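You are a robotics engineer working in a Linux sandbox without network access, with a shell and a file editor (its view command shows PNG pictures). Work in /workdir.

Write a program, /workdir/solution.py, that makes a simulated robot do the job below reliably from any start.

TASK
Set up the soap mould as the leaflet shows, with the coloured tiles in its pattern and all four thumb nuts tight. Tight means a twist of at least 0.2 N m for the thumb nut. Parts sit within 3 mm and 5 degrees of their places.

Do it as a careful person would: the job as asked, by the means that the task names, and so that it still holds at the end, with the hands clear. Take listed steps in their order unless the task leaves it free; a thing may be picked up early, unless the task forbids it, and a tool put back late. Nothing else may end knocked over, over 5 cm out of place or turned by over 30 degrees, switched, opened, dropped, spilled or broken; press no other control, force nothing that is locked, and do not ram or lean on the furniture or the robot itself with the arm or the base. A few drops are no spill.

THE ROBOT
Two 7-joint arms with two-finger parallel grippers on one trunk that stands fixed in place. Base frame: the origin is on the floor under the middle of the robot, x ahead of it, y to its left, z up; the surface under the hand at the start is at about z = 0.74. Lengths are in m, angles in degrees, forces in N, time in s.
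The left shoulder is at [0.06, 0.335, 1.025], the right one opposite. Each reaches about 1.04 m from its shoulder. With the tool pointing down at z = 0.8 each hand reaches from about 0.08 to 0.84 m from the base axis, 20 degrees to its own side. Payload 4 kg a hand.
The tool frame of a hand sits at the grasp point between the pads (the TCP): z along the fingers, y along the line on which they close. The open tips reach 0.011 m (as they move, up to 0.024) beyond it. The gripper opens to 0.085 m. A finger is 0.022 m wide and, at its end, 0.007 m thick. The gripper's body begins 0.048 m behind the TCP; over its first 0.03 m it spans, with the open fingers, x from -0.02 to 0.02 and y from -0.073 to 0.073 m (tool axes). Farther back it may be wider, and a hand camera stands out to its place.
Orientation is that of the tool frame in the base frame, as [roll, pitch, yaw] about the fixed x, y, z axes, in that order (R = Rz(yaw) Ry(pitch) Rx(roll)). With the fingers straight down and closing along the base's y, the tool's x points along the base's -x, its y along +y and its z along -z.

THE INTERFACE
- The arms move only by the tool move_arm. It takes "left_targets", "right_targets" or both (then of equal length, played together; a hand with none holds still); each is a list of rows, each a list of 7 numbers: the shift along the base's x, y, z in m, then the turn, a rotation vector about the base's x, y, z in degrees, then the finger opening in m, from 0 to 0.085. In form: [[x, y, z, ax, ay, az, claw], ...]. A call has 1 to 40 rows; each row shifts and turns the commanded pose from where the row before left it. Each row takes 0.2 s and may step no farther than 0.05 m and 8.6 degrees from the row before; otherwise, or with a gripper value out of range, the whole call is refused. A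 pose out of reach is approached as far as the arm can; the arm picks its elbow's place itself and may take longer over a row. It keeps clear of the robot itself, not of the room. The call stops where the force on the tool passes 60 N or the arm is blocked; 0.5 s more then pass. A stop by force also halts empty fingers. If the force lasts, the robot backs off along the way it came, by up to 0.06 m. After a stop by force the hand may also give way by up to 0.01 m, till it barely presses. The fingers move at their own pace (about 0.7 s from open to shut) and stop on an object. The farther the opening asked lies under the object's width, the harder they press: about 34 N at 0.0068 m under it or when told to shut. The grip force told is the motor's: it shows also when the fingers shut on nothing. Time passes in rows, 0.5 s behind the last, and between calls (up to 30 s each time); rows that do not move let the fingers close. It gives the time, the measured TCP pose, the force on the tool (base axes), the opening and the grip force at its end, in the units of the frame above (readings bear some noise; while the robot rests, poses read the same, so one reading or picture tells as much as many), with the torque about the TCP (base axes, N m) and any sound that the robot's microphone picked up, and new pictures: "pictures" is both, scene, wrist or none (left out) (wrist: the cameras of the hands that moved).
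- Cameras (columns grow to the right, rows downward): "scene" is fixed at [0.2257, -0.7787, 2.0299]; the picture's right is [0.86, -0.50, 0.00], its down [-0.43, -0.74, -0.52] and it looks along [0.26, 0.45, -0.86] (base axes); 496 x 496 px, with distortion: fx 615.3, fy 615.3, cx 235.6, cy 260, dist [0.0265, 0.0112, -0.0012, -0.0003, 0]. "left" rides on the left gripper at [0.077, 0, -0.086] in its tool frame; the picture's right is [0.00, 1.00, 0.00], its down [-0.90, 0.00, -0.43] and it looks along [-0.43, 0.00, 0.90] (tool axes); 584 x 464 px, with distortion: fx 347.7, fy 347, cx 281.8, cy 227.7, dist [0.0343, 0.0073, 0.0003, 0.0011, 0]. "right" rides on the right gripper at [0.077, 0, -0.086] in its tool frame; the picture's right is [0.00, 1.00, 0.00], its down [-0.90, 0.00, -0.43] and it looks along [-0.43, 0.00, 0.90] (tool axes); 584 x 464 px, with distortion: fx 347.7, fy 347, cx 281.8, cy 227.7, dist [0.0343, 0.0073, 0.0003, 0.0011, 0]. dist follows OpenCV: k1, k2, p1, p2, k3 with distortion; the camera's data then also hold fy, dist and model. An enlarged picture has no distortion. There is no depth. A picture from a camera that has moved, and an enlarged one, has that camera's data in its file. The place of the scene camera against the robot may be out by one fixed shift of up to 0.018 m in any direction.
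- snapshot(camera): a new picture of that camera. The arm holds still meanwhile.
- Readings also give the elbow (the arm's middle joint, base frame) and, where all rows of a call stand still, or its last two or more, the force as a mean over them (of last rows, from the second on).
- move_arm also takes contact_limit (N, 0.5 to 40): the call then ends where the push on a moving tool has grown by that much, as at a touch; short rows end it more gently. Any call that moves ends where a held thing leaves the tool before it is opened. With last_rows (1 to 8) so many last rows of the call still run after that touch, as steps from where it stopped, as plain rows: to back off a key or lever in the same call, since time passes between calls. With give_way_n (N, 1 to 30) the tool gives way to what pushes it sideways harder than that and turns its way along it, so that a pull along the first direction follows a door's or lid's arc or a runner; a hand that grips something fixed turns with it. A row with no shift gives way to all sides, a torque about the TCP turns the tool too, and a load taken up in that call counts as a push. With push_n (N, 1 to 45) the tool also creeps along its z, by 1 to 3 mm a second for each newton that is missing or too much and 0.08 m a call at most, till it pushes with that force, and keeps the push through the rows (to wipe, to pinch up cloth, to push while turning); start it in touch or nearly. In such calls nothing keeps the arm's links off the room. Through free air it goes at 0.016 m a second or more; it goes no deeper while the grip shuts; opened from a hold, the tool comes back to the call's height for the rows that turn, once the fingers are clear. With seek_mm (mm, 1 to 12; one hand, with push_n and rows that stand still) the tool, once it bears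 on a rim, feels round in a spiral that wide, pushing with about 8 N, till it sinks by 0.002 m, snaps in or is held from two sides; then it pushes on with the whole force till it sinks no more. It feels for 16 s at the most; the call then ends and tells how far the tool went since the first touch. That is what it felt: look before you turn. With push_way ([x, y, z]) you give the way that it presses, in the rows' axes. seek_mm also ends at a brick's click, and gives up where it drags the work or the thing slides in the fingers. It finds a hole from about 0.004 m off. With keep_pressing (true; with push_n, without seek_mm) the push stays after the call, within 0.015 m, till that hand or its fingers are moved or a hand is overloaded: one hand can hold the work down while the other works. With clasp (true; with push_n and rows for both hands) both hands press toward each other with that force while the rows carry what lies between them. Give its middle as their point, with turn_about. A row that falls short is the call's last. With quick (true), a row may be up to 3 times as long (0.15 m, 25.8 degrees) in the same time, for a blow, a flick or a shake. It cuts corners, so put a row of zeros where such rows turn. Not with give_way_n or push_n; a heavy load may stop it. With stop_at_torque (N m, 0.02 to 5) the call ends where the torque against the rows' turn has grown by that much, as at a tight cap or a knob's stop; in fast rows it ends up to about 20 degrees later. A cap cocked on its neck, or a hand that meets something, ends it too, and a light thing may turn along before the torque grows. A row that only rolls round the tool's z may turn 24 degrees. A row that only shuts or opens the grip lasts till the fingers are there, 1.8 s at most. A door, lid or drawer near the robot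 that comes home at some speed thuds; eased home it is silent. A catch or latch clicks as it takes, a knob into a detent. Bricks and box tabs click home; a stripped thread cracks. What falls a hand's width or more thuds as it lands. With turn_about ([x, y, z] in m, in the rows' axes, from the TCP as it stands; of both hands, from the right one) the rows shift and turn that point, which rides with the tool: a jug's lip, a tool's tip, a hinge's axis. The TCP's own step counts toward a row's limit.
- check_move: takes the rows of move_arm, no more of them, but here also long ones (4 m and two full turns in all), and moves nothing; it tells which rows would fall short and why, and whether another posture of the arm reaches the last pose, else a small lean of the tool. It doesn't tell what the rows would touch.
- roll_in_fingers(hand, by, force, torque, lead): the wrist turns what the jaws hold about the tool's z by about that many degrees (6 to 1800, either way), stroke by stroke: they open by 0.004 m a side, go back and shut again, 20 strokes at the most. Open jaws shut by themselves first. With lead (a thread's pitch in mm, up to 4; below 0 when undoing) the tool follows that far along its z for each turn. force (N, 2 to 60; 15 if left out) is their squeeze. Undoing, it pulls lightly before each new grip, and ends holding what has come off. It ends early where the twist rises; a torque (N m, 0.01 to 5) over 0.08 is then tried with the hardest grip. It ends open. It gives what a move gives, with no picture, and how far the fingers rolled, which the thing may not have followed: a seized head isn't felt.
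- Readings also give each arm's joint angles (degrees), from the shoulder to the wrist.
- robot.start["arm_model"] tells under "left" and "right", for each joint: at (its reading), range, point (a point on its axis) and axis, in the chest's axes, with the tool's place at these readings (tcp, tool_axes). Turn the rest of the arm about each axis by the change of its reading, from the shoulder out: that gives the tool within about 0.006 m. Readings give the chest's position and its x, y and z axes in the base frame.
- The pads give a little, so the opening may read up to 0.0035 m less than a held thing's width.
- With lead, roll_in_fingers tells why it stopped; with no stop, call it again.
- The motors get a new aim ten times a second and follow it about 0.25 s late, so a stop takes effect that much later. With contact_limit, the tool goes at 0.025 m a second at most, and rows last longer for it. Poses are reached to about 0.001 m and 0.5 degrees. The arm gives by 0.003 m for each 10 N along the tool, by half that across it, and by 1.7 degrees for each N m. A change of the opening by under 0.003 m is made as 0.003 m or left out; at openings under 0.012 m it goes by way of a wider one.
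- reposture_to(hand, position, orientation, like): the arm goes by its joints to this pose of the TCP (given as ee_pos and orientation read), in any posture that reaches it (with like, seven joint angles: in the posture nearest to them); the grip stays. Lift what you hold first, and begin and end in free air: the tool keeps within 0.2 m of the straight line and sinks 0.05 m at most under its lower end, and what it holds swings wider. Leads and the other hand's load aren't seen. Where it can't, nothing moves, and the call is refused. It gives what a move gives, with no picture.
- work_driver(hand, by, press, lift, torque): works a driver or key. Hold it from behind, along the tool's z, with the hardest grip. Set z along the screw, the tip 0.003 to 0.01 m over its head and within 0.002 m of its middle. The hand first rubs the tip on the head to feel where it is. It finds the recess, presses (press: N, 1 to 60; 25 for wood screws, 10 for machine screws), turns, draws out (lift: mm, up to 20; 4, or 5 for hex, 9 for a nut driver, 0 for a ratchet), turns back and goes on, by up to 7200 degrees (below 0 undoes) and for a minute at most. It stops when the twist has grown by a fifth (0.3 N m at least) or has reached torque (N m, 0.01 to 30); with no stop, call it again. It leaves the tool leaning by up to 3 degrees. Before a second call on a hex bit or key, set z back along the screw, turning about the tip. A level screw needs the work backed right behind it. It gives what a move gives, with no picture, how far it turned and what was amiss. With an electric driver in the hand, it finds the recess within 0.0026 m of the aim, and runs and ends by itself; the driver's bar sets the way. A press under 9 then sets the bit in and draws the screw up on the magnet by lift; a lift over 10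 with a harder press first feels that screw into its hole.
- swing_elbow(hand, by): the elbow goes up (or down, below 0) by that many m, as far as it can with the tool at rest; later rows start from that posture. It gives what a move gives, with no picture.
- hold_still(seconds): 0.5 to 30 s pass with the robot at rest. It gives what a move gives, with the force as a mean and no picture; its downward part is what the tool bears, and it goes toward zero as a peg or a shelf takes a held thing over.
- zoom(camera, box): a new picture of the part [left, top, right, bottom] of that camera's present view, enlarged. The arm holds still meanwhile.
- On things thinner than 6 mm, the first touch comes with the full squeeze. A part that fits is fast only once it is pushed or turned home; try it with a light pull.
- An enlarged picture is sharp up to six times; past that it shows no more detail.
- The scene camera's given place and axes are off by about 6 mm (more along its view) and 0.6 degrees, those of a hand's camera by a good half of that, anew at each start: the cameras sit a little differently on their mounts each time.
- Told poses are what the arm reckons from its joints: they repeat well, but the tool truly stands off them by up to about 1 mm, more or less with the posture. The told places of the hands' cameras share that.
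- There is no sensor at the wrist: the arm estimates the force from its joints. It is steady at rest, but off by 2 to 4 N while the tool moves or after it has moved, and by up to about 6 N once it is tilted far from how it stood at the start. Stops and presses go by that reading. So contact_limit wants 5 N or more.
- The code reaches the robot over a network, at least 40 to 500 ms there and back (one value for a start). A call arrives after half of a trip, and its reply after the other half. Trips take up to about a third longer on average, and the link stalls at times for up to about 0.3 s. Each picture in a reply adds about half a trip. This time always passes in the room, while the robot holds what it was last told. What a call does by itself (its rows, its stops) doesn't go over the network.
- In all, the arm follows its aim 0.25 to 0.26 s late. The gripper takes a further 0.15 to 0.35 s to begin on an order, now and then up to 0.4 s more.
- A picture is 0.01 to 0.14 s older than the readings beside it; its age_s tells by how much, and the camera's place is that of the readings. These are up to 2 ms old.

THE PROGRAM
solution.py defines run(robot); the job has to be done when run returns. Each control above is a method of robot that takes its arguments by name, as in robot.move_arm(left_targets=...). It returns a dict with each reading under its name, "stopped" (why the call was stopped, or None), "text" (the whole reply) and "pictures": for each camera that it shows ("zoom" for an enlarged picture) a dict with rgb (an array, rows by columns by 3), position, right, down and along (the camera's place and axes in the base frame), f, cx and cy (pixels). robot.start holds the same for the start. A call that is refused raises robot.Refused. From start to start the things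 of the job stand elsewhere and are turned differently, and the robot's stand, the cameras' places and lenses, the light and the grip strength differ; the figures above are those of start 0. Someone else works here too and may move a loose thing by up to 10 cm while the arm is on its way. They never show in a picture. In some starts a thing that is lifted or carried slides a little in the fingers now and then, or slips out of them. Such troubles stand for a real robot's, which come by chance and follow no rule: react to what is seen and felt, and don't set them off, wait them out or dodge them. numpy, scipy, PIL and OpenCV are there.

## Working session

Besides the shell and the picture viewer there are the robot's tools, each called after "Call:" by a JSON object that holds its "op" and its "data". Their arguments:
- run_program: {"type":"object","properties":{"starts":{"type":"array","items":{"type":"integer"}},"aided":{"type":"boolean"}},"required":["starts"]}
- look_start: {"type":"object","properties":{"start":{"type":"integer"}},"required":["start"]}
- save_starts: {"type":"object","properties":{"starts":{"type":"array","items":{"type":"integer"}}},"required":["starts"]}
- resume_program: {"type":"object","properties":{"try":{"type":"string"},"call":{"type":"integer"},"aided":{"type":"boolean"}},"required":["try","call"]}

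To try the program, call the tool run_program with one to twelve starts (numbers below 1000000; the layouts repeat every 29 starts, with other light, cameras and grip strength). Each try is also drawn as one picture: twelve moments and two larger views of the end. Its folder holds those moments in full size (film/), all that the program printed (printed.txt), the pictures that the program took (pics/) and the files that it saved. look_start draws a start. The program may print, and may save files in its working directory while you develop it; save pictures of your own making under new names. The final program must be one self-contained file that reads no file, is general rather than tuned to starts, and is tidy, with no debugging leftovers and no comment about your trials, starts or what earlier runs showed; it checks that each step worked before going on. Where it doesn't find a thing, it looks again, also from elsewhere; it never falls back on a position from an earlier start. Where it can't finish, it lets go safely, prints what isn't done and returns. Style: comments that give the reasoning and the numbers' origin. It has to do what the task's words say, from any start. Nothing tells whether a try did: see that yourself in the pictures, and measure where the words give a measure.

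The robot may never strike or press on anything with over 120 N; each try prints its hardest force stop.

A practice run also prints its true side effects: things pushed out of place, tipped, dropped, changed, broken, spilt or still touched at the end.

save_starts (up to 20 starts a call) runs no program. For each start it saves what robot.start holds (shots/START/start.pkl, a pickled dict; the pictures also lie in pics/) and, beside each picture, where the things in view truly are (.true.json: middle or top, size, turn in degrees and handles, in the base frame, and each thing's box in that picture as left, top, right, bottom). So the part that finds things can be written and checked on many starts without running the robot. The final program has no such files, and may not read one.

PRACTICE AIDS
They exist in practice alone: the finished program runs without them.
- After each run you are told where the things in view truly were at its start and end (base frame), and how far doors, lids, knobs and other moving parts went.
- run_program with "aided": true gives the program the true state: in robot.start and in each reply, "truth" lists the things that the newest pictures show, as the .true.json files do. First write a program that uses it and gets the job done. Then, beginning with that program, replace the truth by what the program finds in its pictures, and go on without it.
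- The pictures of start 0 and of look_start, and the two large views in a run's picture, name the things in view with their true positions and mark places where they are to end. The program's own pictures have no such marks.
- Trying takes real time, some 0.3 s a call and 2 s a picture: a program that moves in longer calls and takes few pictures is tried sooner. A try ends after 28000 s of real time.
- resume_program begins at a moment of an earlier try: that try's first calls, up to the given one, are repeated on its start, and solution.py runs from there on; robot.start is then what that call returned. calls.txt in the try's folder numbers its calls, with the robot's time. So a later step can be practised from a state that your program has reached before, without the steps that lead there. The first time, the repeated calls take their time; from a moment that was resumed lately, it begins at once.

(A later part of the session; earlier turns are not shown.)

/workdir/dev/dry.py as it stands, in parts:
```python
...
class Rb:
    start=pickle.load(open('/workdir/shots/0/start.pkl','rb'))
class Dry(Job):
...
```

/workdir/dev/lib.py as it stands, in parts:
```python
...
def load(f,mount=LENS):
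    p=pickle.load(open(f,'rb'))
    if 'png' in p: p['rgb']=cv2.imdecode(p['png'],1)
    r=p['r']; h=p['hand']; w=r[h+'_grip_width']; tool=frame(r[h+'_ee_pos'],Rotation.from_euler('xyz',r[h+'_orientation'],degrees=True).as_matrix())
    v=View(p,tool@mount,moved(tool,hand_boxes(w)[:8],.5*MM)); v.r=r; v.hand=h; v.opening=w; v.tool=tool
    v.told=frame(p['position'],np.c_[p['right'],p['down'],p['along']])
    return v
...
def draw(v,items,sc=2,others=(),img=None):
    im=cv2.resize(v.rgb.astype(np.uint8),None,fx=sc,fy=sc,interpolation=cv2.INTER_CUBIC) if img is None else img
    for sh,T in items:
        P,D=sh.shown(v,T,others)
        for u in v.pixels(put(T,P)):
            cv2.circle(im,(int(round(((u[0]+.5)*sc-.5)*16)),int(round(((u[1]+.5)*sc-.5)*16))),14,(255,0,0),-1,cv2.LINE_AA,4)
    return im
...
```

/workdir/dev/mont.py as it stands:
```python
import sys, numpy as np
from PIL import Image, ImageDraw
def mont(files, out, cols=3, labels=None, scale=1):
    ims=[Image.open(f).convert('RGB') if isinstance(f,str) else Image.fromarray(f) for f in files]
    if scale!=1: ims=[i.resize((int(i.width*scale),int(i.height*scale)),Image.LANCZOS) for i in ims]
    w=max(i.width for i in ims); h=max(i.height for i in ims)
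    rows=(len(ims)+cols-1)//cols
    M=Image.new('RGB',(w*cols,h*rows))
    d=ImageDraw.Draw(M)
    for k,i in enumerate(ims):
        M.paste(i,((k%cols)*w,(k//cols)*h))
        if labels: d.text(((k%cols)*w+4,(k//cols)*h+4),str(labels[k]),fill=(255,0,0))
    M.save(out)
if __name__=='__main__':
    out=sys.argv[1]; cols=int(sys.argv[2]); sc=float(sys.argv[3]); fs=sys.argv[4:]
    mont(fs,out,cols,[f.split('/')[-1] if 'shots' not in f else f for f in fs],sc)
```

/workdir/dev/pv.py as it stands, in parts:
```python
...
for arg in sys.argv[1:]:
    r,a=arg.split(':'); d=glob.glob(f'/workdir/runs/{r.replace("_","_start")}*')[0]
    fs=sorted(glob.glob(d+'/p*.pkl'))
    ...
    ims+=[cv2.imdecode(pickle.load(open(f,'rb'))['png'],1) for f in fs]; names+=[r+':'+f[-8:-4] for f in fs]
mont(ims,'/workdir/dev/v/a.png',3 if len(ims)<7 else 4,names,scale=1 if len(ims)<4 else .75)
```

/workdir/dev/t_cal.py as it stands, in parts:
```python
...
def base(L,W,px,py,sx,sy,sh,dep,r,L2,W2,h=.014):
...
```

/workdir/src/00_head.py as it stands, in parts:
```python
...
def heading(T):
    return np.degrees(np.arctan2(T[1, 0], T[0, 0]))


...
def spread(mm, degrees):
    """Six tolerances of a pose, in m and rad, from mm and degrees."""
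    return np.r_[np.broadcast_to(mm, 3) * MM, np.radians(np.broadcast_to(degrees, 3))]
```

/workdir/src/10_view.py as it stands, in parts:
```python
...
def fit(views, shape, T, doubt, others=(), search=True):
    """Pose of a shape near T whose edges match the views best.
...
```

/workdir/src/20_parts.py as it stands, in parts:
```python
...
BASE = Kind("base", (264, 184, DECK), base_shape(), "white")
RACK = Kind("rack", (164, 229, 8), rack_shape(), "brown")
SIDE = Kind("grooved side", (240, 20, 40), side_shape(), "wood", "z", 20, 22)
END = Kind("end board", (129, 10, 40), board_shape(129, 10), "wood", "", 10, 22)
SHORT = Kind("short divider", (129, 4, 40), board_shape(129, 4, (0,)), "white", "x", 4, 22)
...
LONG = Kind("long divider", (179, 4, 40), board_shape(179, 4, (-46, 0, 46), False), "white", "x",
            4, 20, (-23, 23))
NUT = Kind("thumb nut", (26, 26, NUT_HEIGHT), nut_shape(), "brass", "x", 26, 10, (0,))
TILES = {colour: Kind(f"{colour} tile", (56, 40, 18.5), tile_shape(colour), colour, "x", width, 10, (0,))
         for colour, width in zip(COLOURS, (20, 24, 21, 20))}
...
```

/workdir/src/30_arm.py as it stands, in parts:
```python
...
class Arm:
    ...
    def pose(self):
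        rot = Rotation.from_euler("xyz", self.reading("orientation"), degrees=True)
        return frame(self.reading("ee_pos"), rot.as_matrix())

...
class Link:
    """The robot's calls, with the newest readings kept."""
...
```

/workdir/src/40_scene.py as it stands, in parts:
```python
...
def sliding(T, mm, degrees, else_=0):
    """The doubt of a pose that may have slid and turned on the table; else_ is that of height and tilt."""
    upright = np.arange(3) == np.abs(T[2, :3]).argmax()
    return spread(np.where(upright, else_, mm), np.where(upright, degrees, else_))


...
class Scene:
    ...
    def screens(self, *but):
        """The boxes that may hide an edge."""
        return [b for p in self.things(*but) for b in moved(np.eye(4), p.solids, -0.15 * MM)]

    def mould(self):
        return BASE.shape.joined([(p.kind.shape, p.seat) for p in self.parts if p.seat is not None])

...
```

Call:
{"op": "run_program", "data": {"starts": [29,35,49,44]}}

```text
start 29: the program ran to its end; ended at 705 s after 369 calls; force stops 0; side effects: sm side1 is still touched; picture: runs/020_start29/film.png
truly, at the start (base frame, m): soap mould base middle [0.583, -0.012, 0.772], turned 167.0 degrees; mould tile middle [0.497, -0.527, 0.749], turned 55.0 degrees; mould tile middle [0.671, -0.603, 0.749], turned -153.0 degrees; mould tile middle [0.742, -0.368, 0.749], turned -177.0 degrees; mould tile middle [0.656, -0.463, 0.749], turned -55.0 degrees; mould tile middle [0.594, -0.214, 0.749], turned -95.0 degrees; mould tile middle [0.84, -0.412, 0.749], turned -33.0 degrees; mould tile middle [0.809, -0.142, 0.749], turned 132.0 degrees; mould tile middle [0.716, -0.186, 0.749], turned 157.0 degrees; grooved side middle [0.539, 0.249, 0.76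], turned -102.0 degrees; grooved side middle [0.447, 0.309, 0.76], turned -102.0 degrees; end board middle [0.773, 0.401, 0.76], turned 45.0 degrees; end board middle [0.628, 0.467, 0.76], turned -97.0 degrees; short divider middle [0.704, 0.25, 0.768], turned 0.0 degrees; short divider middle [0.704, 0.208, 0.768], turned 0.0 degrees; short divider middle [0.704, 0.166, 0.768], turned 0.0 degrees
truly, at the end (base frame, m): soap mould base middle [0.583, -0.012, 0.772], turned 167.0 degrees; mould tile middle [0.643, -0.058, 0.761], turned 167.0 degrees; mould tile middle [0.599, -0.048, 0.761], turned -13.0 degrees; mould tile middle [0.553, -0.037, 0.761], turned -13.0 degrees; mould tile middle [0.657, 0.002, 0.761], turned -13.0 degrees; mould tile middle [0.508, -0.026, 0.761], turned -13.0 degrees; mould tile middle [0.613, 0.013, 0.761], turned -13.0 degrees; mould tile middle [0.568, 0.023, 0.761], turned 167.0 degrees; mould tile middle [0.523, 0.034, 0.761], turned 167.0 degrees; grooved side middle [0.539, 0.249, 0.76], turned -102.0 degrees; grooved side middle [0.38, 0.501, 1.058], turned -90.0 degrees; end board middle [0.773, 0.401, 0.76], turned 45.0 degrees; short divider middle [0.704, 0.25, 0.768], turned 0.0 degrees; short divider middle [0.704, 0.208, 0.768], turned 0.0 degrees; short divider middle [0.704, 0.166, 0.768], turned 0.0 degrees; thumb nut middle [0.478, -0.286, 0.747], turned 23.0 degrees
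pink tile at (69, 31) mm on the base: the pink tile is not between the fingers
grooved side at (0, 70) mm on the base: the grooved side does not go in
grooved side at (0, 70) mm on the base: the grooved side does not go in
grooved side at (0, 70) mm on the base: the grooved side does not go in
grooved side at (0, 70) mm on the base: the grooved side does not go in
grooved side at (0, 70) mm on the base: the grooved side does not go in
grooved side at (0, 70) mm on the base: the grooved side does not go in
grooved side at (0, 70) mm on the base: the grooved side does not go in
Given up: the grooved side at (0, 70) mm on the base could not be fitted

start 35: the program ran to its end; ended at 1218 s after 528 calls; force stops 0; side effects: none; picture: runs/020_start35/film.png
truly, at the start (base frame, m): soap mould base middle [0.735, 0.068, 0.772], turned -90.0 degrees; mould tile middle [0.725, -0.125, 0.749], turned -72.0 degrees; mould tile middle [0.634, -0.476, 0.749], turned 70.0 degrees; mould tile middle [0.621, -0.334, 0.749], turned -149.0 degrees; mould tile middle [0.823, -0.141, 0.749], turned 89.0 degrees; mould tile middle [0.835, -0.284, 0.749], turned 103.0 degrees; mould tile middle [0.545, -0.123, 0.749], turned -100.0 degrees; mould tile middle [0.521, 0.03, 0.749], turned -11.0 degrees; mould tile middle [0.544, -0.311, 0.749], turned -89.0 degrees; grooved side middle [0.568, 0.364, 0.76], turned -90.0 degrees; grooved side middle [0.513, 0.265, 0.76], turned -82.0 degrees; end board middle [0.876, 0.459, 0.76], turned -161.0 degrees; end board middle [0.595, 0.534, 0.76], turned 104.0 degrees; short divider middle [0.754, 0.35, 0.768], turned 0.0 degrees; short divider middle [0.754, 0.308, 0.768], turned 0.0 degrees; short divider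 middle [0.754, 0.266, 0.768], turned 0.0 degrees
truly, at the end (base frame, m): soap mould base middle [0.644, 0.016, 0.772], turned -89.0 degrees; mould tile middle [0.674, 0.086, 0.761], turned -89.0 degrees; mould tile middle [0.675, 0.04, 0.761], turned 91.0 degrees; mould tile middle [0.676, -0.006, 0.761], turned -89.0 degrees; mould tile middle [0.677, -0.052, 0.761], turned 91.0 degrees; mould tile middle [0.612, 0.085, 0.761], turned 91.0 degrees; mould tile middle [0.613, 0.038, 0.761], turned -89.0 degrees; mould tile middle [0.614, -0.008, 0.761], turned 91.0 degrees; mould tile middle [0.615, -0.054, 0.761], turned -89.0 degrees; grooved side middle [0.573, 0.014, 0.775], turned 91.0 degrees; grooved side middle [0.715, 0.017, 0.775], turned -89.0 degrees; end board middle [0.642, 0.112, 0.775], turned -89.0 degrees; end board middle [0.646, -0.08, 0.775], turned 91.0 degrees; short divider middle [0.645, -0.03, 0.775], turned 1.0 degrees; short divider middle [0.644, 0.015, 0.775], turned 1.0 degrees; short divider middle [0.643, 0.061, 0.775], turned 1.0 degrees
blue tile at (23, -31) mm on the base: the blue tile does not sit right
thumb nut at (110, -72) mm on the base: no hand can bring the thumb nut to where it is needed
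thumb nut at (110, -72) mm on the base: no hand can bring the thumb nut to where it is needed
thumb nut at (110, -72) mm on the base: no hand can bring the thumb nut to where it is needed
thumb nut at (110, -72) mm on the base: no hand can bring the thumb nut to where it is needed
thumb nut at (110, -72) mm on the base: no hand can bring the thumb nut to where it is needed
thumb nut at (110, -72) mm on the base: no hand can bring the thumb nut to where it is needed
thumb nut at (110, -72) mm on the base: no hand can bring the thumb nut to where it is needed
Given up: the thumb nut at (110, -72) mm on the base could not be fitted

start 49: the program ran to its end; ended at 1256 s after 609 calls; force stops 1, the hardest at 60 N; side effects: none; picture: runs/020_start49/film.png
truly, at the start (base frame, m): soap mould base middle [0.572, 0.044, 0.772], turned -49.0 degrees; mould tile middle [0.681, -0.297, 0.749], turned -36.0 degrees; mould tile middle [0.525, -0.245, 0.749], turned -169.0 degrees; mould tile middle [0.734, -0.434, 0.749], turned 18.0 degrees; mould tile middle [0.551, -0.17, 0.749], turned -106.0 degrees; mould tile middle [0.698, -0.162, 0.749], turned -93.0 degrees; mould tile middle [0.791, 0.041, 0.749], turned -92.0 degrees; mould tile middle [0.77, -0.244, 0.749], turned -135.0 degrees; mould tile middle [0.637, -0.475, 0.749], turned 168.0 degrees; grooved side middle [0.531, 0.353, 0.76], turned -87.0 degrees; grooved side middle [0.477, 0.382, 0.76], turned 83.0 degrees; end board middle [0.696, 0.558, 0.745], turned -127.0 degrees; end board middle [0.76, 0.18, 0.76], turned 178.0 degrees; short divider middle [0.684, 0.385, 0.768], turned -4.0 degrees; short divider middle [0.681, 0.343, 0.768], turned -4.0 degrees; short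 divider middle [0.677, 0.301, 0.768], turned -4.0 degrees
truly, at the end (base frame, m): soap mould base middle [0.59, -0.068, 0.772], turned -47.0 degrees; mould tile middle [0.583, -0.106, 0.761], turned 132.0 degrees; mould tile middle [0.552, -0.071, 0.761], turned 133.0 degrees; mould tile middle [0.521, -0.037, 0.761], turned -48.0 degrees; mould tile middle [0.597, -0.029, 0.761], turned -48.0 degrees; mould tile middle [0.566, 0.005, 0.761], turned 132.0 degrees; grooved side middle [0.642, -0.02, 0.775], turned -48.0 degrees; grooved side middle [0.538, -0.115, 0.775], turned 132.0 degrees; end board middle [0.526, 0.003, 0.775], turned 132.0 degrees; end board middle [0.655, -0.137, 0.775], turned -48.0 degrees; short divider middle [0.559, -0.033, 0.775], turned 43.0 degrees; short divider middle [0.621, -0.101, 0.775], turned 43.0 degrees; short divider middle [0.59, -0.067, 0.775], turned 43.0 degrees; long divider middle [0.59, -0.067, 0.775], turned 132.0 degrees; thumb nut middle [0.718, -0.1, 0.807], turned -18.0 degrees; thumb nut middle [0.466, 0.04, 0.747], turned 147.0 degrees
yellow tile at (69, -31) mm on the base: the right arm was stopped: stopped in row 1 (right hand): the force on the tool passed its limit at 60 N (the readings are from after the stop); the commanded pose is now the measured one
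end board at (-95, 0) mm on the base: the left arm did not get to its goal
thumb nut at (-110, -72) mm on the base: the thumb nut does not go in

start 44: the program ran to its end; ended at 653 s after 294 calls; force stops 0; side effects: sm side0 is still touched; picture: runs/020_start44/film.png
truly, at the start (base frame, m): soap mould base middle [0.568, 0.068, 0.772], turned -24.0 degrees; mould tile middle [0.658, -0.278, 0.749], turned -75.0 degrees; mould tile middle [0.542, -0.298, 0.749], turned -77.0 degrees; mould tile middle [0.652, -0.354, 0.749], turned 50.0 degrees; mould tile middle [0.364, -0.057, 0.749], turned -91.0 degrees; mould tile middle [0.632, -0.495, 0.749], turned 160.0 degrees; mould tile middle [0.418, -0.269, 0.749], turned -122.0 degrees; mould tile middle [0.414, -0.181, 0.749], turned 159.0 degrees; mould tile middle [0.398, -0.375, 0.749], turned 11.0 degrees; grooved side middle [0.43, 0.348, 0.76], turned -92.0 degrees; grooved side middle [0.366, 0.461, 0.76], turned 95.0 degrees; end board middle [0.626, 0.531, 0.745], turned 103.0 degrees; end board middle [0.502, 0.32, 0.76], turned -172.0 degrees; short divider middle [0.662, 0.38, 0.768], turned 4.0 degrees; short divider middle [0.665, 0.338, 0.768], turned 4.0 degrees; short divider middle [0.667, 0.296, 0.768], turned 4.0 degrees
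truly, at the end (base frame, m): soap mould base middle [0.568, 0.068, 0.772], turned -24.0 degrees; mould tile middle [0.619, 0.013, 0.761], turned -24.0 degrees; mould tile middle [0.559, 0.106, 0.761], turned -24.0 degrees; mould tile middle [0.602, 0.088, 0.761], turned 156.0 degrees; mould tile middle [0.492, 0.068, 0.761], turned -24.0 degrees; mould tile middle [0.643, 0.07, 0.761], turned 156.0 degrees; mould tile middle [0.534, 0.049, 0.761], turned -24.0 degrees; mould tile middle [0.576, 0.031, 0.761], turned 156.0 degrees; mould tile middle [0.516, 0.124, 0.761], turned 156.0 degrees; grooved side middle [0.38, 0.5, 1.057], turned 90.0 degrees; grooved side middle [0.381, 0.14, 0.76], turned -90.0 degrees; end board middle [0.626, 0.531, 0.745], turned 103.0 degrees; end board middle [0.502, 0.32, 0.76], turned -172.0 degrees; short divider middle [0.662, 0.38, 0.768], turned 4.0 degrees; short divider middle [0.665, 0.338, 0.768], turned 4.0 degrees; short divider middle [0.667, 0.296, 0.768], turned 4.0 degrees
blue tile at (-23, 31) mm on the base: the blue tile is not between the fingers
green tile at (-23, -31) mm on the base: the green tile does not sit right
blue tile at (23, -31) mm on the base: the blue tile does not sit right
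grooved side at (0, 70) mm on the base: the left arm did not get to its goal
grooved side at (0, 70) mm on the base: the left arm did not get to its goal
grooved side at (0, 70) mm on the base: the left arm did not get to its goal
grooved side at (0, 70) mm on the base: the left arm did not get to its goal
grooved side at (0, 70) mm on the base: the left arm did not get to its goal
grooved side at (0, 70) mm on the base: the left arm did not get to its goal
grooved side at (0, 70) mm on the base: the left arm did not get to its goal
Given up: the grooved side at (0, 70) mm on the base could not be fitted
```

```bash
cd /workdir; grep -n "=====\|TROUBLE" runs/020_start29/calls.log | sed -n 8,16p; awk '/^[0-9]/{n=$1} /pick grooved/{print n}' runs/020_start29/calls.log runs/020_start44/calls.log
```

```text
248:   # ===== pick green tile right 48 True 0.021
266:   # ===== pick green tile right 0 True 0.021
297:   # ===== pick blue tile right 24 True 0.02
328:   # ===== pick yellow tile right 0 True 0.024
354:   # ===== pick grooved side left 0 True 0.02
398:   # TROUBLE the grooved side does not go in
408:   # ===== pick grooved side left 0 True 0.02
451:   # TROUBLE the grooved side does not go in
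461:   # ===== pick grooved side left 0 True 0.02
175
206
236
263
290
317
347
268
281
```

View /workdir/runs/020_start49/film.png

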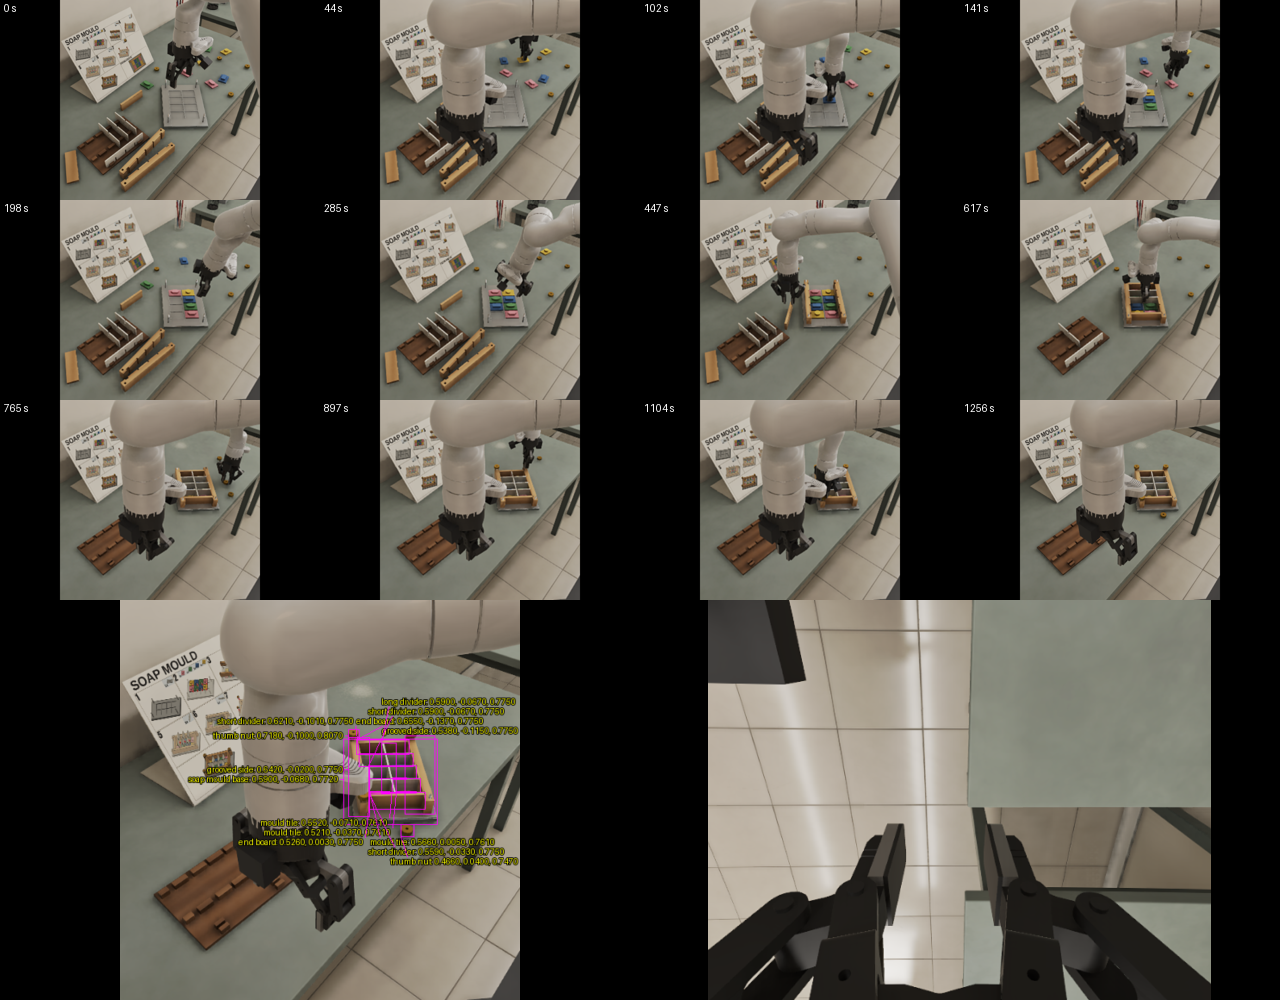

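```bash
cd /workdir; awk '/^[0-9]/{n=$1} /=====|TROUBLE/{print n, $0}' runs/020_start49/calls.log | cut -c1-150; grep "stroke\|# slip" runs/020_start49/calls.log | cut -c1-200
```

```text
16    # ===== pick yellow tile right 0 True 0.024
37    # ===== pick blue tile right 0 True 0.02
55    # ===== pick green tile right 0 True 0.021
69    # ===== pick pink tile right 0 True 0.02
86    # ===== pick pink tile right 0 True 0.02
109    # ===== pick green tile left 24 True 0.021
123    # ===== pick blue tile right 12 True 0.02
147    # ===== pick yellow tile right 0 True 0.024
153    # TROUBLE the right arm was stopped: stopped in row 1 (right hand): the force on the tool passed its limit at 60 N (the readings are from after
159    # ===== pick yellow tile right 0 True 0.024
173    # ===== pick grooved side left 0 True 0.02
192    # ===== pick grooved side left 0 True 0.02
215    # ===== pick end board left 24 True 0.01
222    # TROUBLE the left arm did not get to its goal
228    # ===== pick end board left 0 True 0.01
254    # ===== pick end board left 0 False 0.04
281    # ===== pick short divider left 0 True 0.004
301    # ===== pick short divider left 0 True 0.004
320    # ===== pick short divider left 0 True 0.004
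336    # ===== pick long divider left 0 True 0.004
355    # ===== slide [0.02, -0.12, 0.0] []
370    # ===== pick thumb nut right 0 True 0.026
394    # TROUBLE the thumb nut does not go in
400    # ===== pick thumb nut right 0 True 0.026
444    # ===== pick thumb nut right 0 True 0.026
502    # ===== pick thumb nut right 0 True 0.026
553    # ===== pick thumb nut right 24 True 0.026
566    # ===== pick thumb nut right 0 True 0.026
   # stroke 0 157.8 157.8 None [-0.0, -0.0, 0.01] 0.0259 [-0.34, 0.67, 0.0]
   # stroke 1 254.1 411.9 None [0.0, 0.0, -0.0] 0.0255 [0.06, 0.32, -0.01]
   # stroke 2 237.4 649.3 stopped in row 14 (right hand): the torque grew by the amount asked; the commanded pose is now the measured one [0.0, 0.0, 0.0] 0.0252 [0.04, 0.04, 0.02]
   # slip [0.0, 0.0, 0.0] 0.0252 [-0.2, -0.08, 0.15]
   # stroke 3 35.4 684.7 stopped in row 3 (right hand): the torque grew by the amount asked; the commanded pose is now the measured one [-0.0, 0.0, 0.0] 0.0259 [-0.24, 0.06, 0.04]
   # slip [0.0, 0.0, 0.0] 0.0259 [-0.3, 0.28, -0.07]
   # stroke 4 41.9 726.6 stopped in row 3 (right hand): the torque grew by the amount asked; the commanded pose is now the measured one [-0.0, -0.0, 0.0] 0.0255 [-0.1, 0.08, 0.05]
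   # slip [-0.0, -0.0, 0.0] 0.0255 [-0.32, 0.06, -0.02]
   # stroke 0 135.5 135.5 None [-0.0, -0.0, 0.0] 0.0252 [0.15, 0.23, 0.04]
   # stroke 1 165.4 300.9 None [-0.0, -0.0, -0.0] 0.0255 [-0.27, 0.31, -0.09]
   # stroke 2 159.3 460.2 None [-0.0, -0.0, -0.0] 0.0259 [-0.39, 0.08, 0.16]
   # stroke 3 46.3 506.5 stopped in row 5 (right hand): the torque grew by the amount asked; the commanded pose is now the measured one [0.0, -0.0, 0.0] 0.0252 [-0.29, 0.16, 0.1]
   # slip [0.0, -0.0, 0.0] 0.0252 [0.0, 0.29, 0.16]
   # stroke 4 10.6 517.1 stopped in row 3 (right hand): the torque grew by the amount asked; the commanded pose is now the measured one [0.0, -0.0, -0.0] 0.0259 [-0.01, -0.09, -0.01]
   # slip [0.0, -0.0, -0.0] 0.0259 [-0.33, -0.03, 0.08]
   # stroke 5 209.8 726.9 None [-0.0, -0.0, -0.0] 0.0255 [-0.06, 0.16, 0.2]
   # stroke 6 156.7 883.6 None [-0.0, -0.0, -0.0] 0.0255 [0.02, 0.15, 0.13]
   # stroke 7 159.9 1043.5 None [-0.0, -0.0, -0.0] 0.0252 [-0.03, 0.04, -0.06]
   # stroke 8 117.4 1160.9 stopped in row 10 (right hand): the torque grew by the amount asked; the commanded pose is now the measured one [0.0, -0.0, 0.0] 0.0255 [0.01, 0.19, -0.17]
   # slip [-0.0, -0.0, 0.0] 0.0255 [-0.17, 0.45, -0.08]
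   # stroke 0 123.6 123.6 None [0.0, 0.0, 0.0] 0.0252 [-0.14, 0.36, -0.03]
   # stroke 1 30.1 153.7 stopped in row 3 (right hand): the torque grew by the amount asked; the commanded pose is now the measured one [-0.0, 0.0, -0.0] 0.0259 [-0.07, -0.01, 0.09]
   # slip [0.0, 0.0, -0.0] 0.0259 [-0.36, -0.04, 0.09]
   # stroke 2 228.1 381.8 None [-0.0, -0.0, -0.0] 0.0248 [-0.09, 0.26, 0.06]
   # stroke 3 198.0 579.8 None [-0.0, -0.0, -0.0] 0.0252 [-0.17, 0.49, 0.16]
   # stroke 4 54.8 634.6 stopped in row 5 (right hand): the torque grew by the amount asked; the commanded pose is now the measured one [-0.0, -0.0, -0.0] 0.0259 [-0.08, 0.07, -0.01]
   # slip [-0.0, -0.0, -0.0] 0.0259 [0.03, 0.09, 0.04]
   # stroke 5 226.6 861.2 None [0.0, 0.0, -0.0] 0.0259 [0.22, 0.27, 0.11]
   # stroke 6 180.1 1041.3 stopped in row 12 (right hand): the torque grew by the amount asked; the commanded pose is now the measured one [-0.0, 0.0, -0.0] 0.0252 [0.06, 0.14, 0.14]
   # slip [0.0, 0.0, -0.0] 0.0252 [0.14, -0.16, 0.13]
   # stroke 0 140.6 140.6 None [0.0, 0.0, 0.01] 0.0252 [0.17, -0.11, -0.03]
   # stroke 1 139.4 280.0 None [-0.0, -0.0, 0.0] 0.0056 [-0.13, 0.0, 0.2]
   # stroke 2 131.3 411.3 None [-0.0, -0.0, -0.0] 0.0056 [-0.16, 0.09, 0.15]
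   # stroke 3 78.6 489.9 stopped in row 7 (right hand): the held thing left the tool; the commanded pose is now the measured one [0.0, 0.0, 0.0] 0.0 [-0.53, 0.21, 0.04]
   # slip [0.0, 0.0, 0.0] 0.0 [-0.01, 0.16, 0.04]
   # stroke 4 33.7 523.6 stopped in row 4 (right hand): the held thing left the tool; the commanded pose is now the measured one [0.0, -0.0, 0.0] 0.0 [0.1, -0.16, 0.07]
   # slip [0.0, -0.0, 0.0] 0.0 [-0.05, 0.31, 0.02]
   # stroke 5 36.1 559.7 stopped in row 4 (right hand): the torque grew by the amount asked; the commanded pose is now the measured one [-0.0, -0.0, -0.0] 0.0056 [-0.22, -0.24, -0.12]
   # slip [-0.0, -0.0, -0.0] 0.0056 [-0.02, 0.0, 0.12]
```

```bash
cd /workdir; dev/lg 020_29 175 206 200
```

```text
175 t=344.2 snapshot {camera: right} -> [0.5243, 0.0331, 0.8583] [179.9, 0.0, 77.2] F[-0.3, -0.7, 1.6] w0.0344 g0.0 
   # base [-0.32, -0.41, 0.38, 0.0, 0.0, -0.18] 0.9201 1152
   # seated yellow tile [0.8, 1.08, 1.36, 0.95, -0.43, 0.21] 0.9826 115
   # checkpoint 175
   # ===== pick grooved side left 0 True 0.02
176 t=348.8 {right: 17} -> [0.3802, -0.5, 1.0803] [-179.9, 0.1, 89.8] F[-1.2, -0.9, -0.1] w0.0344 g0.0 
177 t=351.3 {left: 9} -> [0.4457, 0.3069, 0.858] [-180.0, -0.2, -101.1] F[-2.1, 2.9, -2.3] w0.0344 g0.0 
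178 t=351.3 snapshot {camera: left} -> [0.4457, 0.3069, 0.858] [-180.0, -0.2, -101.1] F[-2.1, 2.9, -2.3] w0.0344 g0.0 
   # sight [-0.55, 0.03, 0.0, 0.0, 0.0, -0.18] 0.7727
179 t=352.5 {left: 1} -> [0.4469, 0.3083, 0.8178] [-179.9, 0.3, -101.6] F[-2.4, -0.9, -3.0] w0.0344 g0.0  
180 t=354.6 {left: 1, contact_limit: 10} -> [0.446, 0.3083, 0.7819] [-179.9, 0.3, -101.6] F[-3.5, 1.9, 0.0] w0.0344 g0.0  
181 t=356.1 {left: 1} -> [0.4459, 0.3084, 0.782] [-179.9, 0.3, -101.6] F[-3.7, 1.6, -0.3] w0.0199 g30.2 
   # grip 0.0199 [-0.4, 0.55, 0.2, 0.1, -0.3, 0.07]
182 t=357.4 {left: 3} -> [0.4458, 0.3082, 0.8019] [-179.9, 0.3, -101.6] F[-3.7, 2.5, -4.9] w0.0199 g30.1  
183 t=361.6 {left: 18} -> [0.568, -0.0809, 0.8766] [179.9, -0.3, -13.9] F[-1.1, 2.8, -4.4] w0.0199 g30.7 
184 t=361.6 snapshot {camera: left} -> [0.568, -0.0809, 0.8766] [179.9, -0.3, -13.9] F[-1.1, 2.8, -4.4] w0.0199 g30.7 
   # base [2.69, 1.34, -0.55, 0.0, 0.0, 0.12] 0.9625 960
185 t=363.1 {left: 2} -> [0.5651, -0.0812, 0.8654] [180.0, 0.2, -12.9] F[-0.8, 0.7, -4.1] w0.0199 g30.4  
186 t=364.2 {left: 2} -> [0.5654, -0.081, 0.8649] [-180.0, 0.2, -13.4] F[-1.6, 0.1, -3.7] w0.0199 g30.8  
187 t=365.3 {left: 2} -> [0.5647, -0.0817, 0.8655] [179.9, -0.2, -13.4] F[-1.9, 0.9, -3.3] w0.0199 g30.4  
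188 t=366.4 {left: 2} -> [0.5652, -0.0808, 0.8649] [179.9, -0.2, -13.4] F[-2.0, 0.6, -4.0] w0.0199 g30.1  
189 t=370.0 {left: 15, contact_limit: 7} -> [0.565, -0.0806, 0.8468] [179.8, 0.0, -13.4] F[-2.2, 2.6, 1.8] w0.0199 g30.6  
   # land False -0.5079 [-2.2, 2.6, 1.8]
190 t=374.1 {left: 17} -> [0.5658, -0.082, 0.8468] [179.7, -0.4, -13.4] F[-2.1, 1.9, 3.8] w0.0199 g30.5  
   # swept -0.5038 4.01 [-2.1, 1.9, 3.8]
191 t=375.4 {left: 12, contact_limit: 10} -> [0.5659, -0.0821, 0.8468] [179.9, -0.4, -13.4] F[-1.7, 1.7, -2.1] w0.0199 g30.6 stopped in row 3 (left hand): the force on the tool changed by as much as w
   # bottom True 49.8 [-1.7, 1.7, -2.1]
192 t=376.9 {left: 4} -> [0.5639, -0.0796, 0.8762] [-179.9, 0.4, -13.0] F[-1.0, 1.3, -3.4] w0.0199 g30.6 
193 t=376.9 snapshot {camera: left} -> [0.5639, -0.0796, 0.8762] [-179.9, 0.4, -13.0] F[-1.0, 1.3, -3.4] w0.0199 g30.6 
   # base [0.04, -0.38, -0.19, 0.0, 0.0, -0.03] 0.9656 987
194 t=378.3 {left: 2} -> [0.5649, -0.0814, 0.8656] [179.9, -0.1, -13.5] F[-1.3, 0.5, -3.3] w0.0199 g31.3  
195 t=379.4 {left: 2} -> [0.5651, -0.0812, 0.8655] [179.9, -0.1, -13.5] F[-1.2, 0.4, -3.4] w0.0199 g31.0  
196 t=380.4 {left: 2} -> [0.5654, -0.0803, 0.8651] [179.9, -0.1, -13.5] F[-0.9, 0.8, -2.8] w0.0199 g30.8  
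197 t=381.5 {left: 2} -> [0.5655, -0.081, 0.8648] [-180.0, 0.4, -13.0] F[-0.9, 0.9, -4.2] w0.0199 g30.5  
198 t=385.2 {left: 15, contact_limit: 7} -> [0.5651, -0.0804, 0.8468] [-180.0, 0.1, -13.0] F[-1.5, 1.9, -0.3] w0.0199 g30.8  
   # land False -0.3234 [-1.5, 1.9, -0.3]
199 t=390.4 {left: 23} -> [0.5661, -0.0818, 0.8467] [179.8, 0.1, -13.0] F[0.5, -1.3, 1.2] w0.0199 g31.3  
   # swept -0.4232 4.95 [0.5, -1.3, 1.2]
200 t=391.8 {left: 12, contact_limit: 10} -> [0.5651, -0.081, 0.8466] [179.8, 0.2, -13.0] F[-0.9, 0.0, -2.1] w0.0199 g30.9 stopped in row 3 (left hand): the force on the tool changed by as much as was
   # bottom True 49.78 [-0.9, 0.0, -2.1]
   # TROUBLE the grooved side does not go in
   # set down grooved side [0.46, 0.26, 0.74] 90.0
201 t=395.6 {left: 16} -> [0.4595, 0.2601, 0.8774] [-179.7, 0.0, 89.6] F[-1.5, 1.9, -3.5] w0.0199 g30.8 
202 t=396.7 {left: 2} -> [0.4598, 0.2601, 0.8073] [-179.8, 0.0, 89.6] F[-0.8, 0.8, -3.6] w0.0199 g30.8  
203 t=399.8 {left: 11, contact_limit: 8} -> [0.4599, 0.2597, 0.7815] [-179.7, 0.0, 89.6] F[-1.7, 0.1, -1.9] w0.0199 g30.5 stopped in row 11 (left hand): the force on the tool changed by as much as was
   # touch [0.1, -0.1, 0.5, 0.3, 0.0, 0.4]
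204 t=401.0 {left: 1} -> [0.4599, 0.2597, 0.7815] [-179.7, 0.0, 89.6] F[-1.3, 0.5, -2.1] w0.0344 g0.0 
205 t=402.3 {left: 3} -> [0.4591, 0.2599, 0.8586] [-179.7, 0.1, 89.6] F[-1.9, 3.2, -3.6] w0.0344 g0.1  
206 t=402.3 snapshot {camera: left} -> [0.4591, 0.2599, 0.8586] [-179.7, 0.1, 89.6] F[-1.9, 3.2, -3.6] w0.0344 g0.1 
   # stands [-0.78, 0.72, 0.0, 0.0, 0.0, -0.38] 0.7576
   # ===== pick grooved side left 0 True 0.02
```

```bash
cd /workdir; grep -h "calibrate" runs/020_start*/calls.log; grep "# base\|# sight\|# stands" runs/020_start29/calls.log | sed -n 20,60p; ls runs/020_start29 | tr '\n' ' ' | cut -c1-1500; cat dev/lib.py
```

```text
   # calibrate 0.9627 [2.16, 2.1, 0.02, 0.08, 0.2, 0.14] [-0.10000000149011612, -0.07999999821186066, 4.619999885559082]
   # calibrate 0.9975 [3.03, 0.04, 1.71, -0.03, 0.08, 0.13] [-0.029999999329447746, -0.09000000357627869, 4.880000114440918]
   # calibrate 0.9975 [4.11, -3.48, 2.27, 0.4, 0.11, -0.01] [-0.09000000357627869, -0.029999999329447746, 4.920000076293945]
   # calibrate 0.9876 [1.67, 1.39, 1.81, -0.18, 0.03, 0.12] [-0.019999999552965164, -0.09000000357627869, 4.920000076293945]
   # calibrate 0.9726 [-0.98, 3.93, -4.63, 0.05, 0.08, -0.01] [-0.07000000029802322, -0.05000000074505806, 4.789999961853027]
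   # calibrate 1.0 [2.11, 0.33, -1.15, -0.14, 0.03, -0.16] [-0.05999999865889549, -0.05999999865889549, 4.980000019073486]
   # calibrate 0.9801 [0.01, 2.28, 4.13, 0.04, 0.08, 0.05] [-0.019999999552965164, -0.10000000149011612, 4.760000228881836]
   # calibrate 0.9975 [1.88, 3.48, -4.39, 0.4, 0.37, -0.2] [-0.05999999865889549, -0.07999999821186066, 4.909999847412109]
   # base [0.02, 0.15, -0.1, 0.0, 0.0, 0.18] 0.9649 655
   # base [0.02, 0.08, 0.02, 0.0, 0.0, -0.02] 0.9388 833
   # sight [-0.85, 0.19, 0.0, 0.0, 0.0, 0.05] 0.9919
   # base [-0.17, -0.63, 0.11, 0.0, 0.0, 0.11] 0.9709 481
   # base [-0.12, 0.1, 0.51, 0.0, 0.0, -0.13] 0.9405 672
   # sight [-0.71, 0.25, 0.0, 0.0, 0.0, -0.02] 0.9573
   # base [-0.53, 0.16, -0.36, 0.0, 0.0, -0.01] 0.9105 994
   # base [-0.32, -0.41, 0.38, 0.0, 0.0, -0.18] 0.9201 1152
   # sight [-0.55, 0.03, 0.0, 0.0, 0.0, -0.18] 0.7727
   # base [2.69, 1.34, -0.55, 0.0, 0.0, 0.12] 0.9625 960
   # base [0.04, -0.38, -0.19, 0.0, 0.0, -0.03] 0.9656 987
   # stands [-0.78, 0.72, 0.0, 0.0, 0.0, -0.38] 0.7576
   # sight [0.8, -0.29, 0.0, 0.0, 0.0, 0.02] 0.7557
   # base [0.19, 0.36, 0.0, 0.0, 0.0, 0.03] 0.967 1001
   # base [-0.17, -0.13, -0.04, 0.0, 0.0, -0.01] 0.9714 980
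   # stands [1.17, 1.1, 0.0, 0.0, 0.0, 0.01] 0.7879
   # sight [-0.08, 0.28, 0.0, 0.0, 0.0, 0.01] 0.7481
   # base [0.09, -0.01, 0.08, 0.0, 0.0, -0.0] 0.9532 982
   # base [-0.12, -0.11, 0.19, 0.0, 0.0, 0.02] 0.957 977
   # stands [1.7, 0.56, 0.0, 0.0, 0.0, 0.33] 0.7481
   # sight [-0.04, 0.03, 0.0, 0.0, 0.0, 0.02] 0.7405
   # base [0.13, 0.22, -0.3, 0.0, 0.0, -0.06] 0.9632 979
   # base [0.02, -0.13, 0.11, 0.0, 0.0, -0.04] 0.9716 986
   # stands [-0.78, -0.07, 0.0, 0.0, 0.0, 0.04] 0.7557
   # sight [0.28, -0.04, 0.0, 0.0, 0.0, 0.01] 0.7405
   # base [0.11, 0.04, -0.1, 0.0, 0.0, 0.07] 0.9621 977
   # base [-0.05, -0.18, 0.1, 0.0, 0.0, -0.01] 0.9766 981
   # stands [0.27, -0.41, 0.0, 0.0, 0.0, -0.17] 0.7273
   # sight [0.04, -0.03, 0.0, 0.0, 0.0, -0.01] 0.7481
   # base [-0.3, 0.18, -0.45, 0.0, 0.0, -0.03] 0.9599 997
   # base [0.38, 0.0, 0.69, 0.0, 0.0, 0.02] 0.9586 1015
   # stands [0.34, 0.9, 0.0, 0.0, 0.0, -0.05] 0.7424
   # sight [-0.08, 0.03, 0.0, 0.0, 0.0, -0.01] 0.7176
   # base [-0.45, 0.02, 0.06, 0.0, 0.0, 0.05] 0.9602 1004
   # base [0.32, -0.21, -0.1, 0.0, 0.0, -0.02] 0.9576 990
calls.log calls.txt film film.png p0003.pkl p0005.pkl p0007.pkl p0010.pkl p0012.pkl p0014.pkl p0016.pkl p0018.pkl p0024.pkl p0033.pkl p0035.pkl p0037.pkl p0039.pkl p0041.pkl p0047.pkl p0054.pkl p0056.pkl p0062.pkl p0069.pkl p0071.pkl p0077.pkl p0079.pkl p0081.pkl p0083.pkl p0089.pkl p0095.pkl p0097.pkl p0103.pkl p0109.pkl p0111.pkl p0113.pkl p0115.pkl p0117.pkl p0127.pkl p0129.pkl p0135.pkl p0144.pkl p0146.pkl p0152.pkl p0161.pkl p0163.pkl p0169.pkl p0175.pkl p0178.pkl p0184.pkl p0193.pkl p0206.pkl p0208.pkl p0214.pkl p0223.pkl p0236.pkl p0238.pkl p0244.pkl p0250.pkl p0263.pkl p0265.pkl p0271.pkl p0279.pkl p0290.pkl p0292.pkl p0298.pkl p0307.pkl p0317.pkl p0319.pkl p0325.pkl p0334.pkl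 p0347.pkl p0349.pkl p0355.pkl p0364.pkl pics printed.txt solution.py start.pkl state0016.pkl state0039.pkl state0054.pkl state0069.pkl state0095.pkl state0115.pkl state0144.pkl state0161.pkl state0175.pkl 
import glob,pickle,sys,os
for _f in sorted(glob.glob('/workdir/src/[0-8]*.py')): exec(compile(open(_f).read(),_f,'exec'))
sys.path.insert(0,'/workdir/dev')
from mont import mont
def load(f,mount=LENS):
    p=pickle.load(open(f,'rb'))
    if 'png' in p: p['rgb']=cv2.imdecode(p['png'],1)
    r=p['r']; h=p['hand']; w=r[h+'_grip_width']; tool=frame(r[h+'_ee_pos'],Rotation.from_euler('xyz',r[h+'_orientation'],degrees=True).as_matrix())
    v=View(p,tool@mount,moved(tool,hand_boxes(w)[:8],.5*MM)); v.r=r; v.hand=h; v.opening=w; v.tool=tool
    v.told=frame(p['position'],np.c_[p['right'],p['down'],p['along']])
    return v
def note(*a): pass
def S(d): return show(d)
def draw(v,items,sc=2,others=(),img=None):
    im=cv2.resize(v.rgb.astype(np.uint8),None,fx=sc,fy=sc,interpolation=cv2.INTER_CUBIC) if img is None else img
    for sh,T in items:
        P,D=sh.shown(v,T,others)
        for u in v.pixels(put(T,P)):
            cv2.circle(im,(int(round(((u[0]+.5)*sc-.5)*16)),int(round(((u[1]+.5)*sc-.5)*16))),14,(255,0,0),-1,cv2.LINE_AA,4)
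    return im
def bundle(obs,make,x0,sig,iters=(4,3,2,1.5,1,1),verbose=True,names=None):
    """obs: list of views; make(x)-> list per view of (shape,T,camera pose). shape point count must be constant in x"""
    x=np.array(x0,float); sig=np.array(sig,float)
    for win in iters:
        cur=make(x); data=[]
        for v,(sh,T,cam) in zip(obs,cur):
            v.pose=cam; pr=Probe(v,sh,T,(),10)
            idx=[np.argmin(np.abs(sh.points-p).sum(1)) for p in pr.P]
            ok=np.array([np.abs(sh.points[i]-p).sum()<1e-9 for i,p in zip(idx,pr.P)])
            pl,w=pr.peaks(np.zeros(len(pr.P)),win); data.append((pr,np.array(idx),pl,w*ok))
        def res(y,raw=False):
            out=[]
            for v,(sh,T,cam),(pr,idx,pl,w) in zip(obs,make(y*sig+x0),data):
                e=((v.pixels(put(T,sh.points[idx]),cam)-pr.at)*pr.normal).sum(1)-pl
                out.append(e*np.sqrt(w) if not raw else e[w>0.3])
            return out if raw else np.concatenate(out+[y*0.5])
        s=least_squares(res,(x-x0)/sig,loss='cauchy',f_scale=win*0.6,diff_step=None,max_nfev=8)
        x=s.x*sig+x0
    if verbose: print('med|res|',[round(float(np.median(np.abs(e))),2) for e in res(s.x,True)])
    for v,(sh,T,cam) in zip(obs,make(x)): v.pose=cam
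    return x

np.set_printoptions(suppress=True,linewidth=200)
def show(d): return (np.asarray(d)*[1e3,1e3,1e3,57.3,57.3,57.3]).round(2)
def calib(vs):
    class A: pass
    a=A(); a.mount=LENS; a.opening=vs[0].opening; Arm.calibrate(a,vs); return a.mount,0
```

```bash
cd /workdir/dev; cat > st.py <<'E'
import lib
from lib import *
class _Rb:
    def __init__(s,d): s.start=pickle.load(open(d+'/start.pkl','rb'))
def rdir(r): return glob.glob(f'/workdir/runs/{r.replace("_","_start")}*')[0]
def state(r,n):
    d=rdir(r); f=max(f for f in glob.glob(d+'/state*.pkl') if int(f[-8:-4])<=n); link=Link(_Rb(d))
    class U(pickle.Unpickler):
        def persistent_load(s,p):
            if p[0]=='l': return link
            if p[0]=='c': return getattr(lib,p[1])
            return [k for k in (BASE,RACK,SIDE,END,SHORT,LONG,NUT,*TILES.values()) if k.name==p[1]][0]
    return U(open(f,'rb')).load()
def pic(r,n,job):
    f=f'{rdir(r)}/p{n:04d}.pkl'; h=pickle.load(open(f,'rb'))['hand']; a=job.arms[h=='right']
    v=load(f,a.mount); v.table=a.table; return v
def save(ims,cols=2,names=None,scale=1): mont(ims,'/workdir/dev/v/a.png',cols,names or ['']*len(ims),scale)
E
cat > t2.py <<'E'
from st import *
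j=state('020_29',175); v=pic('020_29',178,j); w=pic('020_29',184,j)
p=min([p for p in j.parts if p.kind is SIDE],key=lambda p:p.pose[0,3])
T,sh,n=fit([v],SIDE.shape,p.pose,sliding(p.pose,5,3),j.screens(p)); print(T[:3,3],heading(T),sh,n)
B,sh,n=fit([w],j.mould(),j.base.pose,spread((3,3,1),(0,0,1)),[]); print(B[:3,3],heading(B),sh,n, j.base.pose[:3,3])
save([draw(v,[(SIDE.shape,T)],1.5),draw(w,[(BASE.shape,B)],1.5)])
E
python t2.py
```

```text
[0.44636109 0.30789475 0.74      ] -101.53147355681784 0.7727272727272727 132
[ 0.58144392 -0.01321118  0.74041041] 166.7015899795079 0.8206521739130435 1288 [ 0.58436931 -0.01245973  0.74085568]
```

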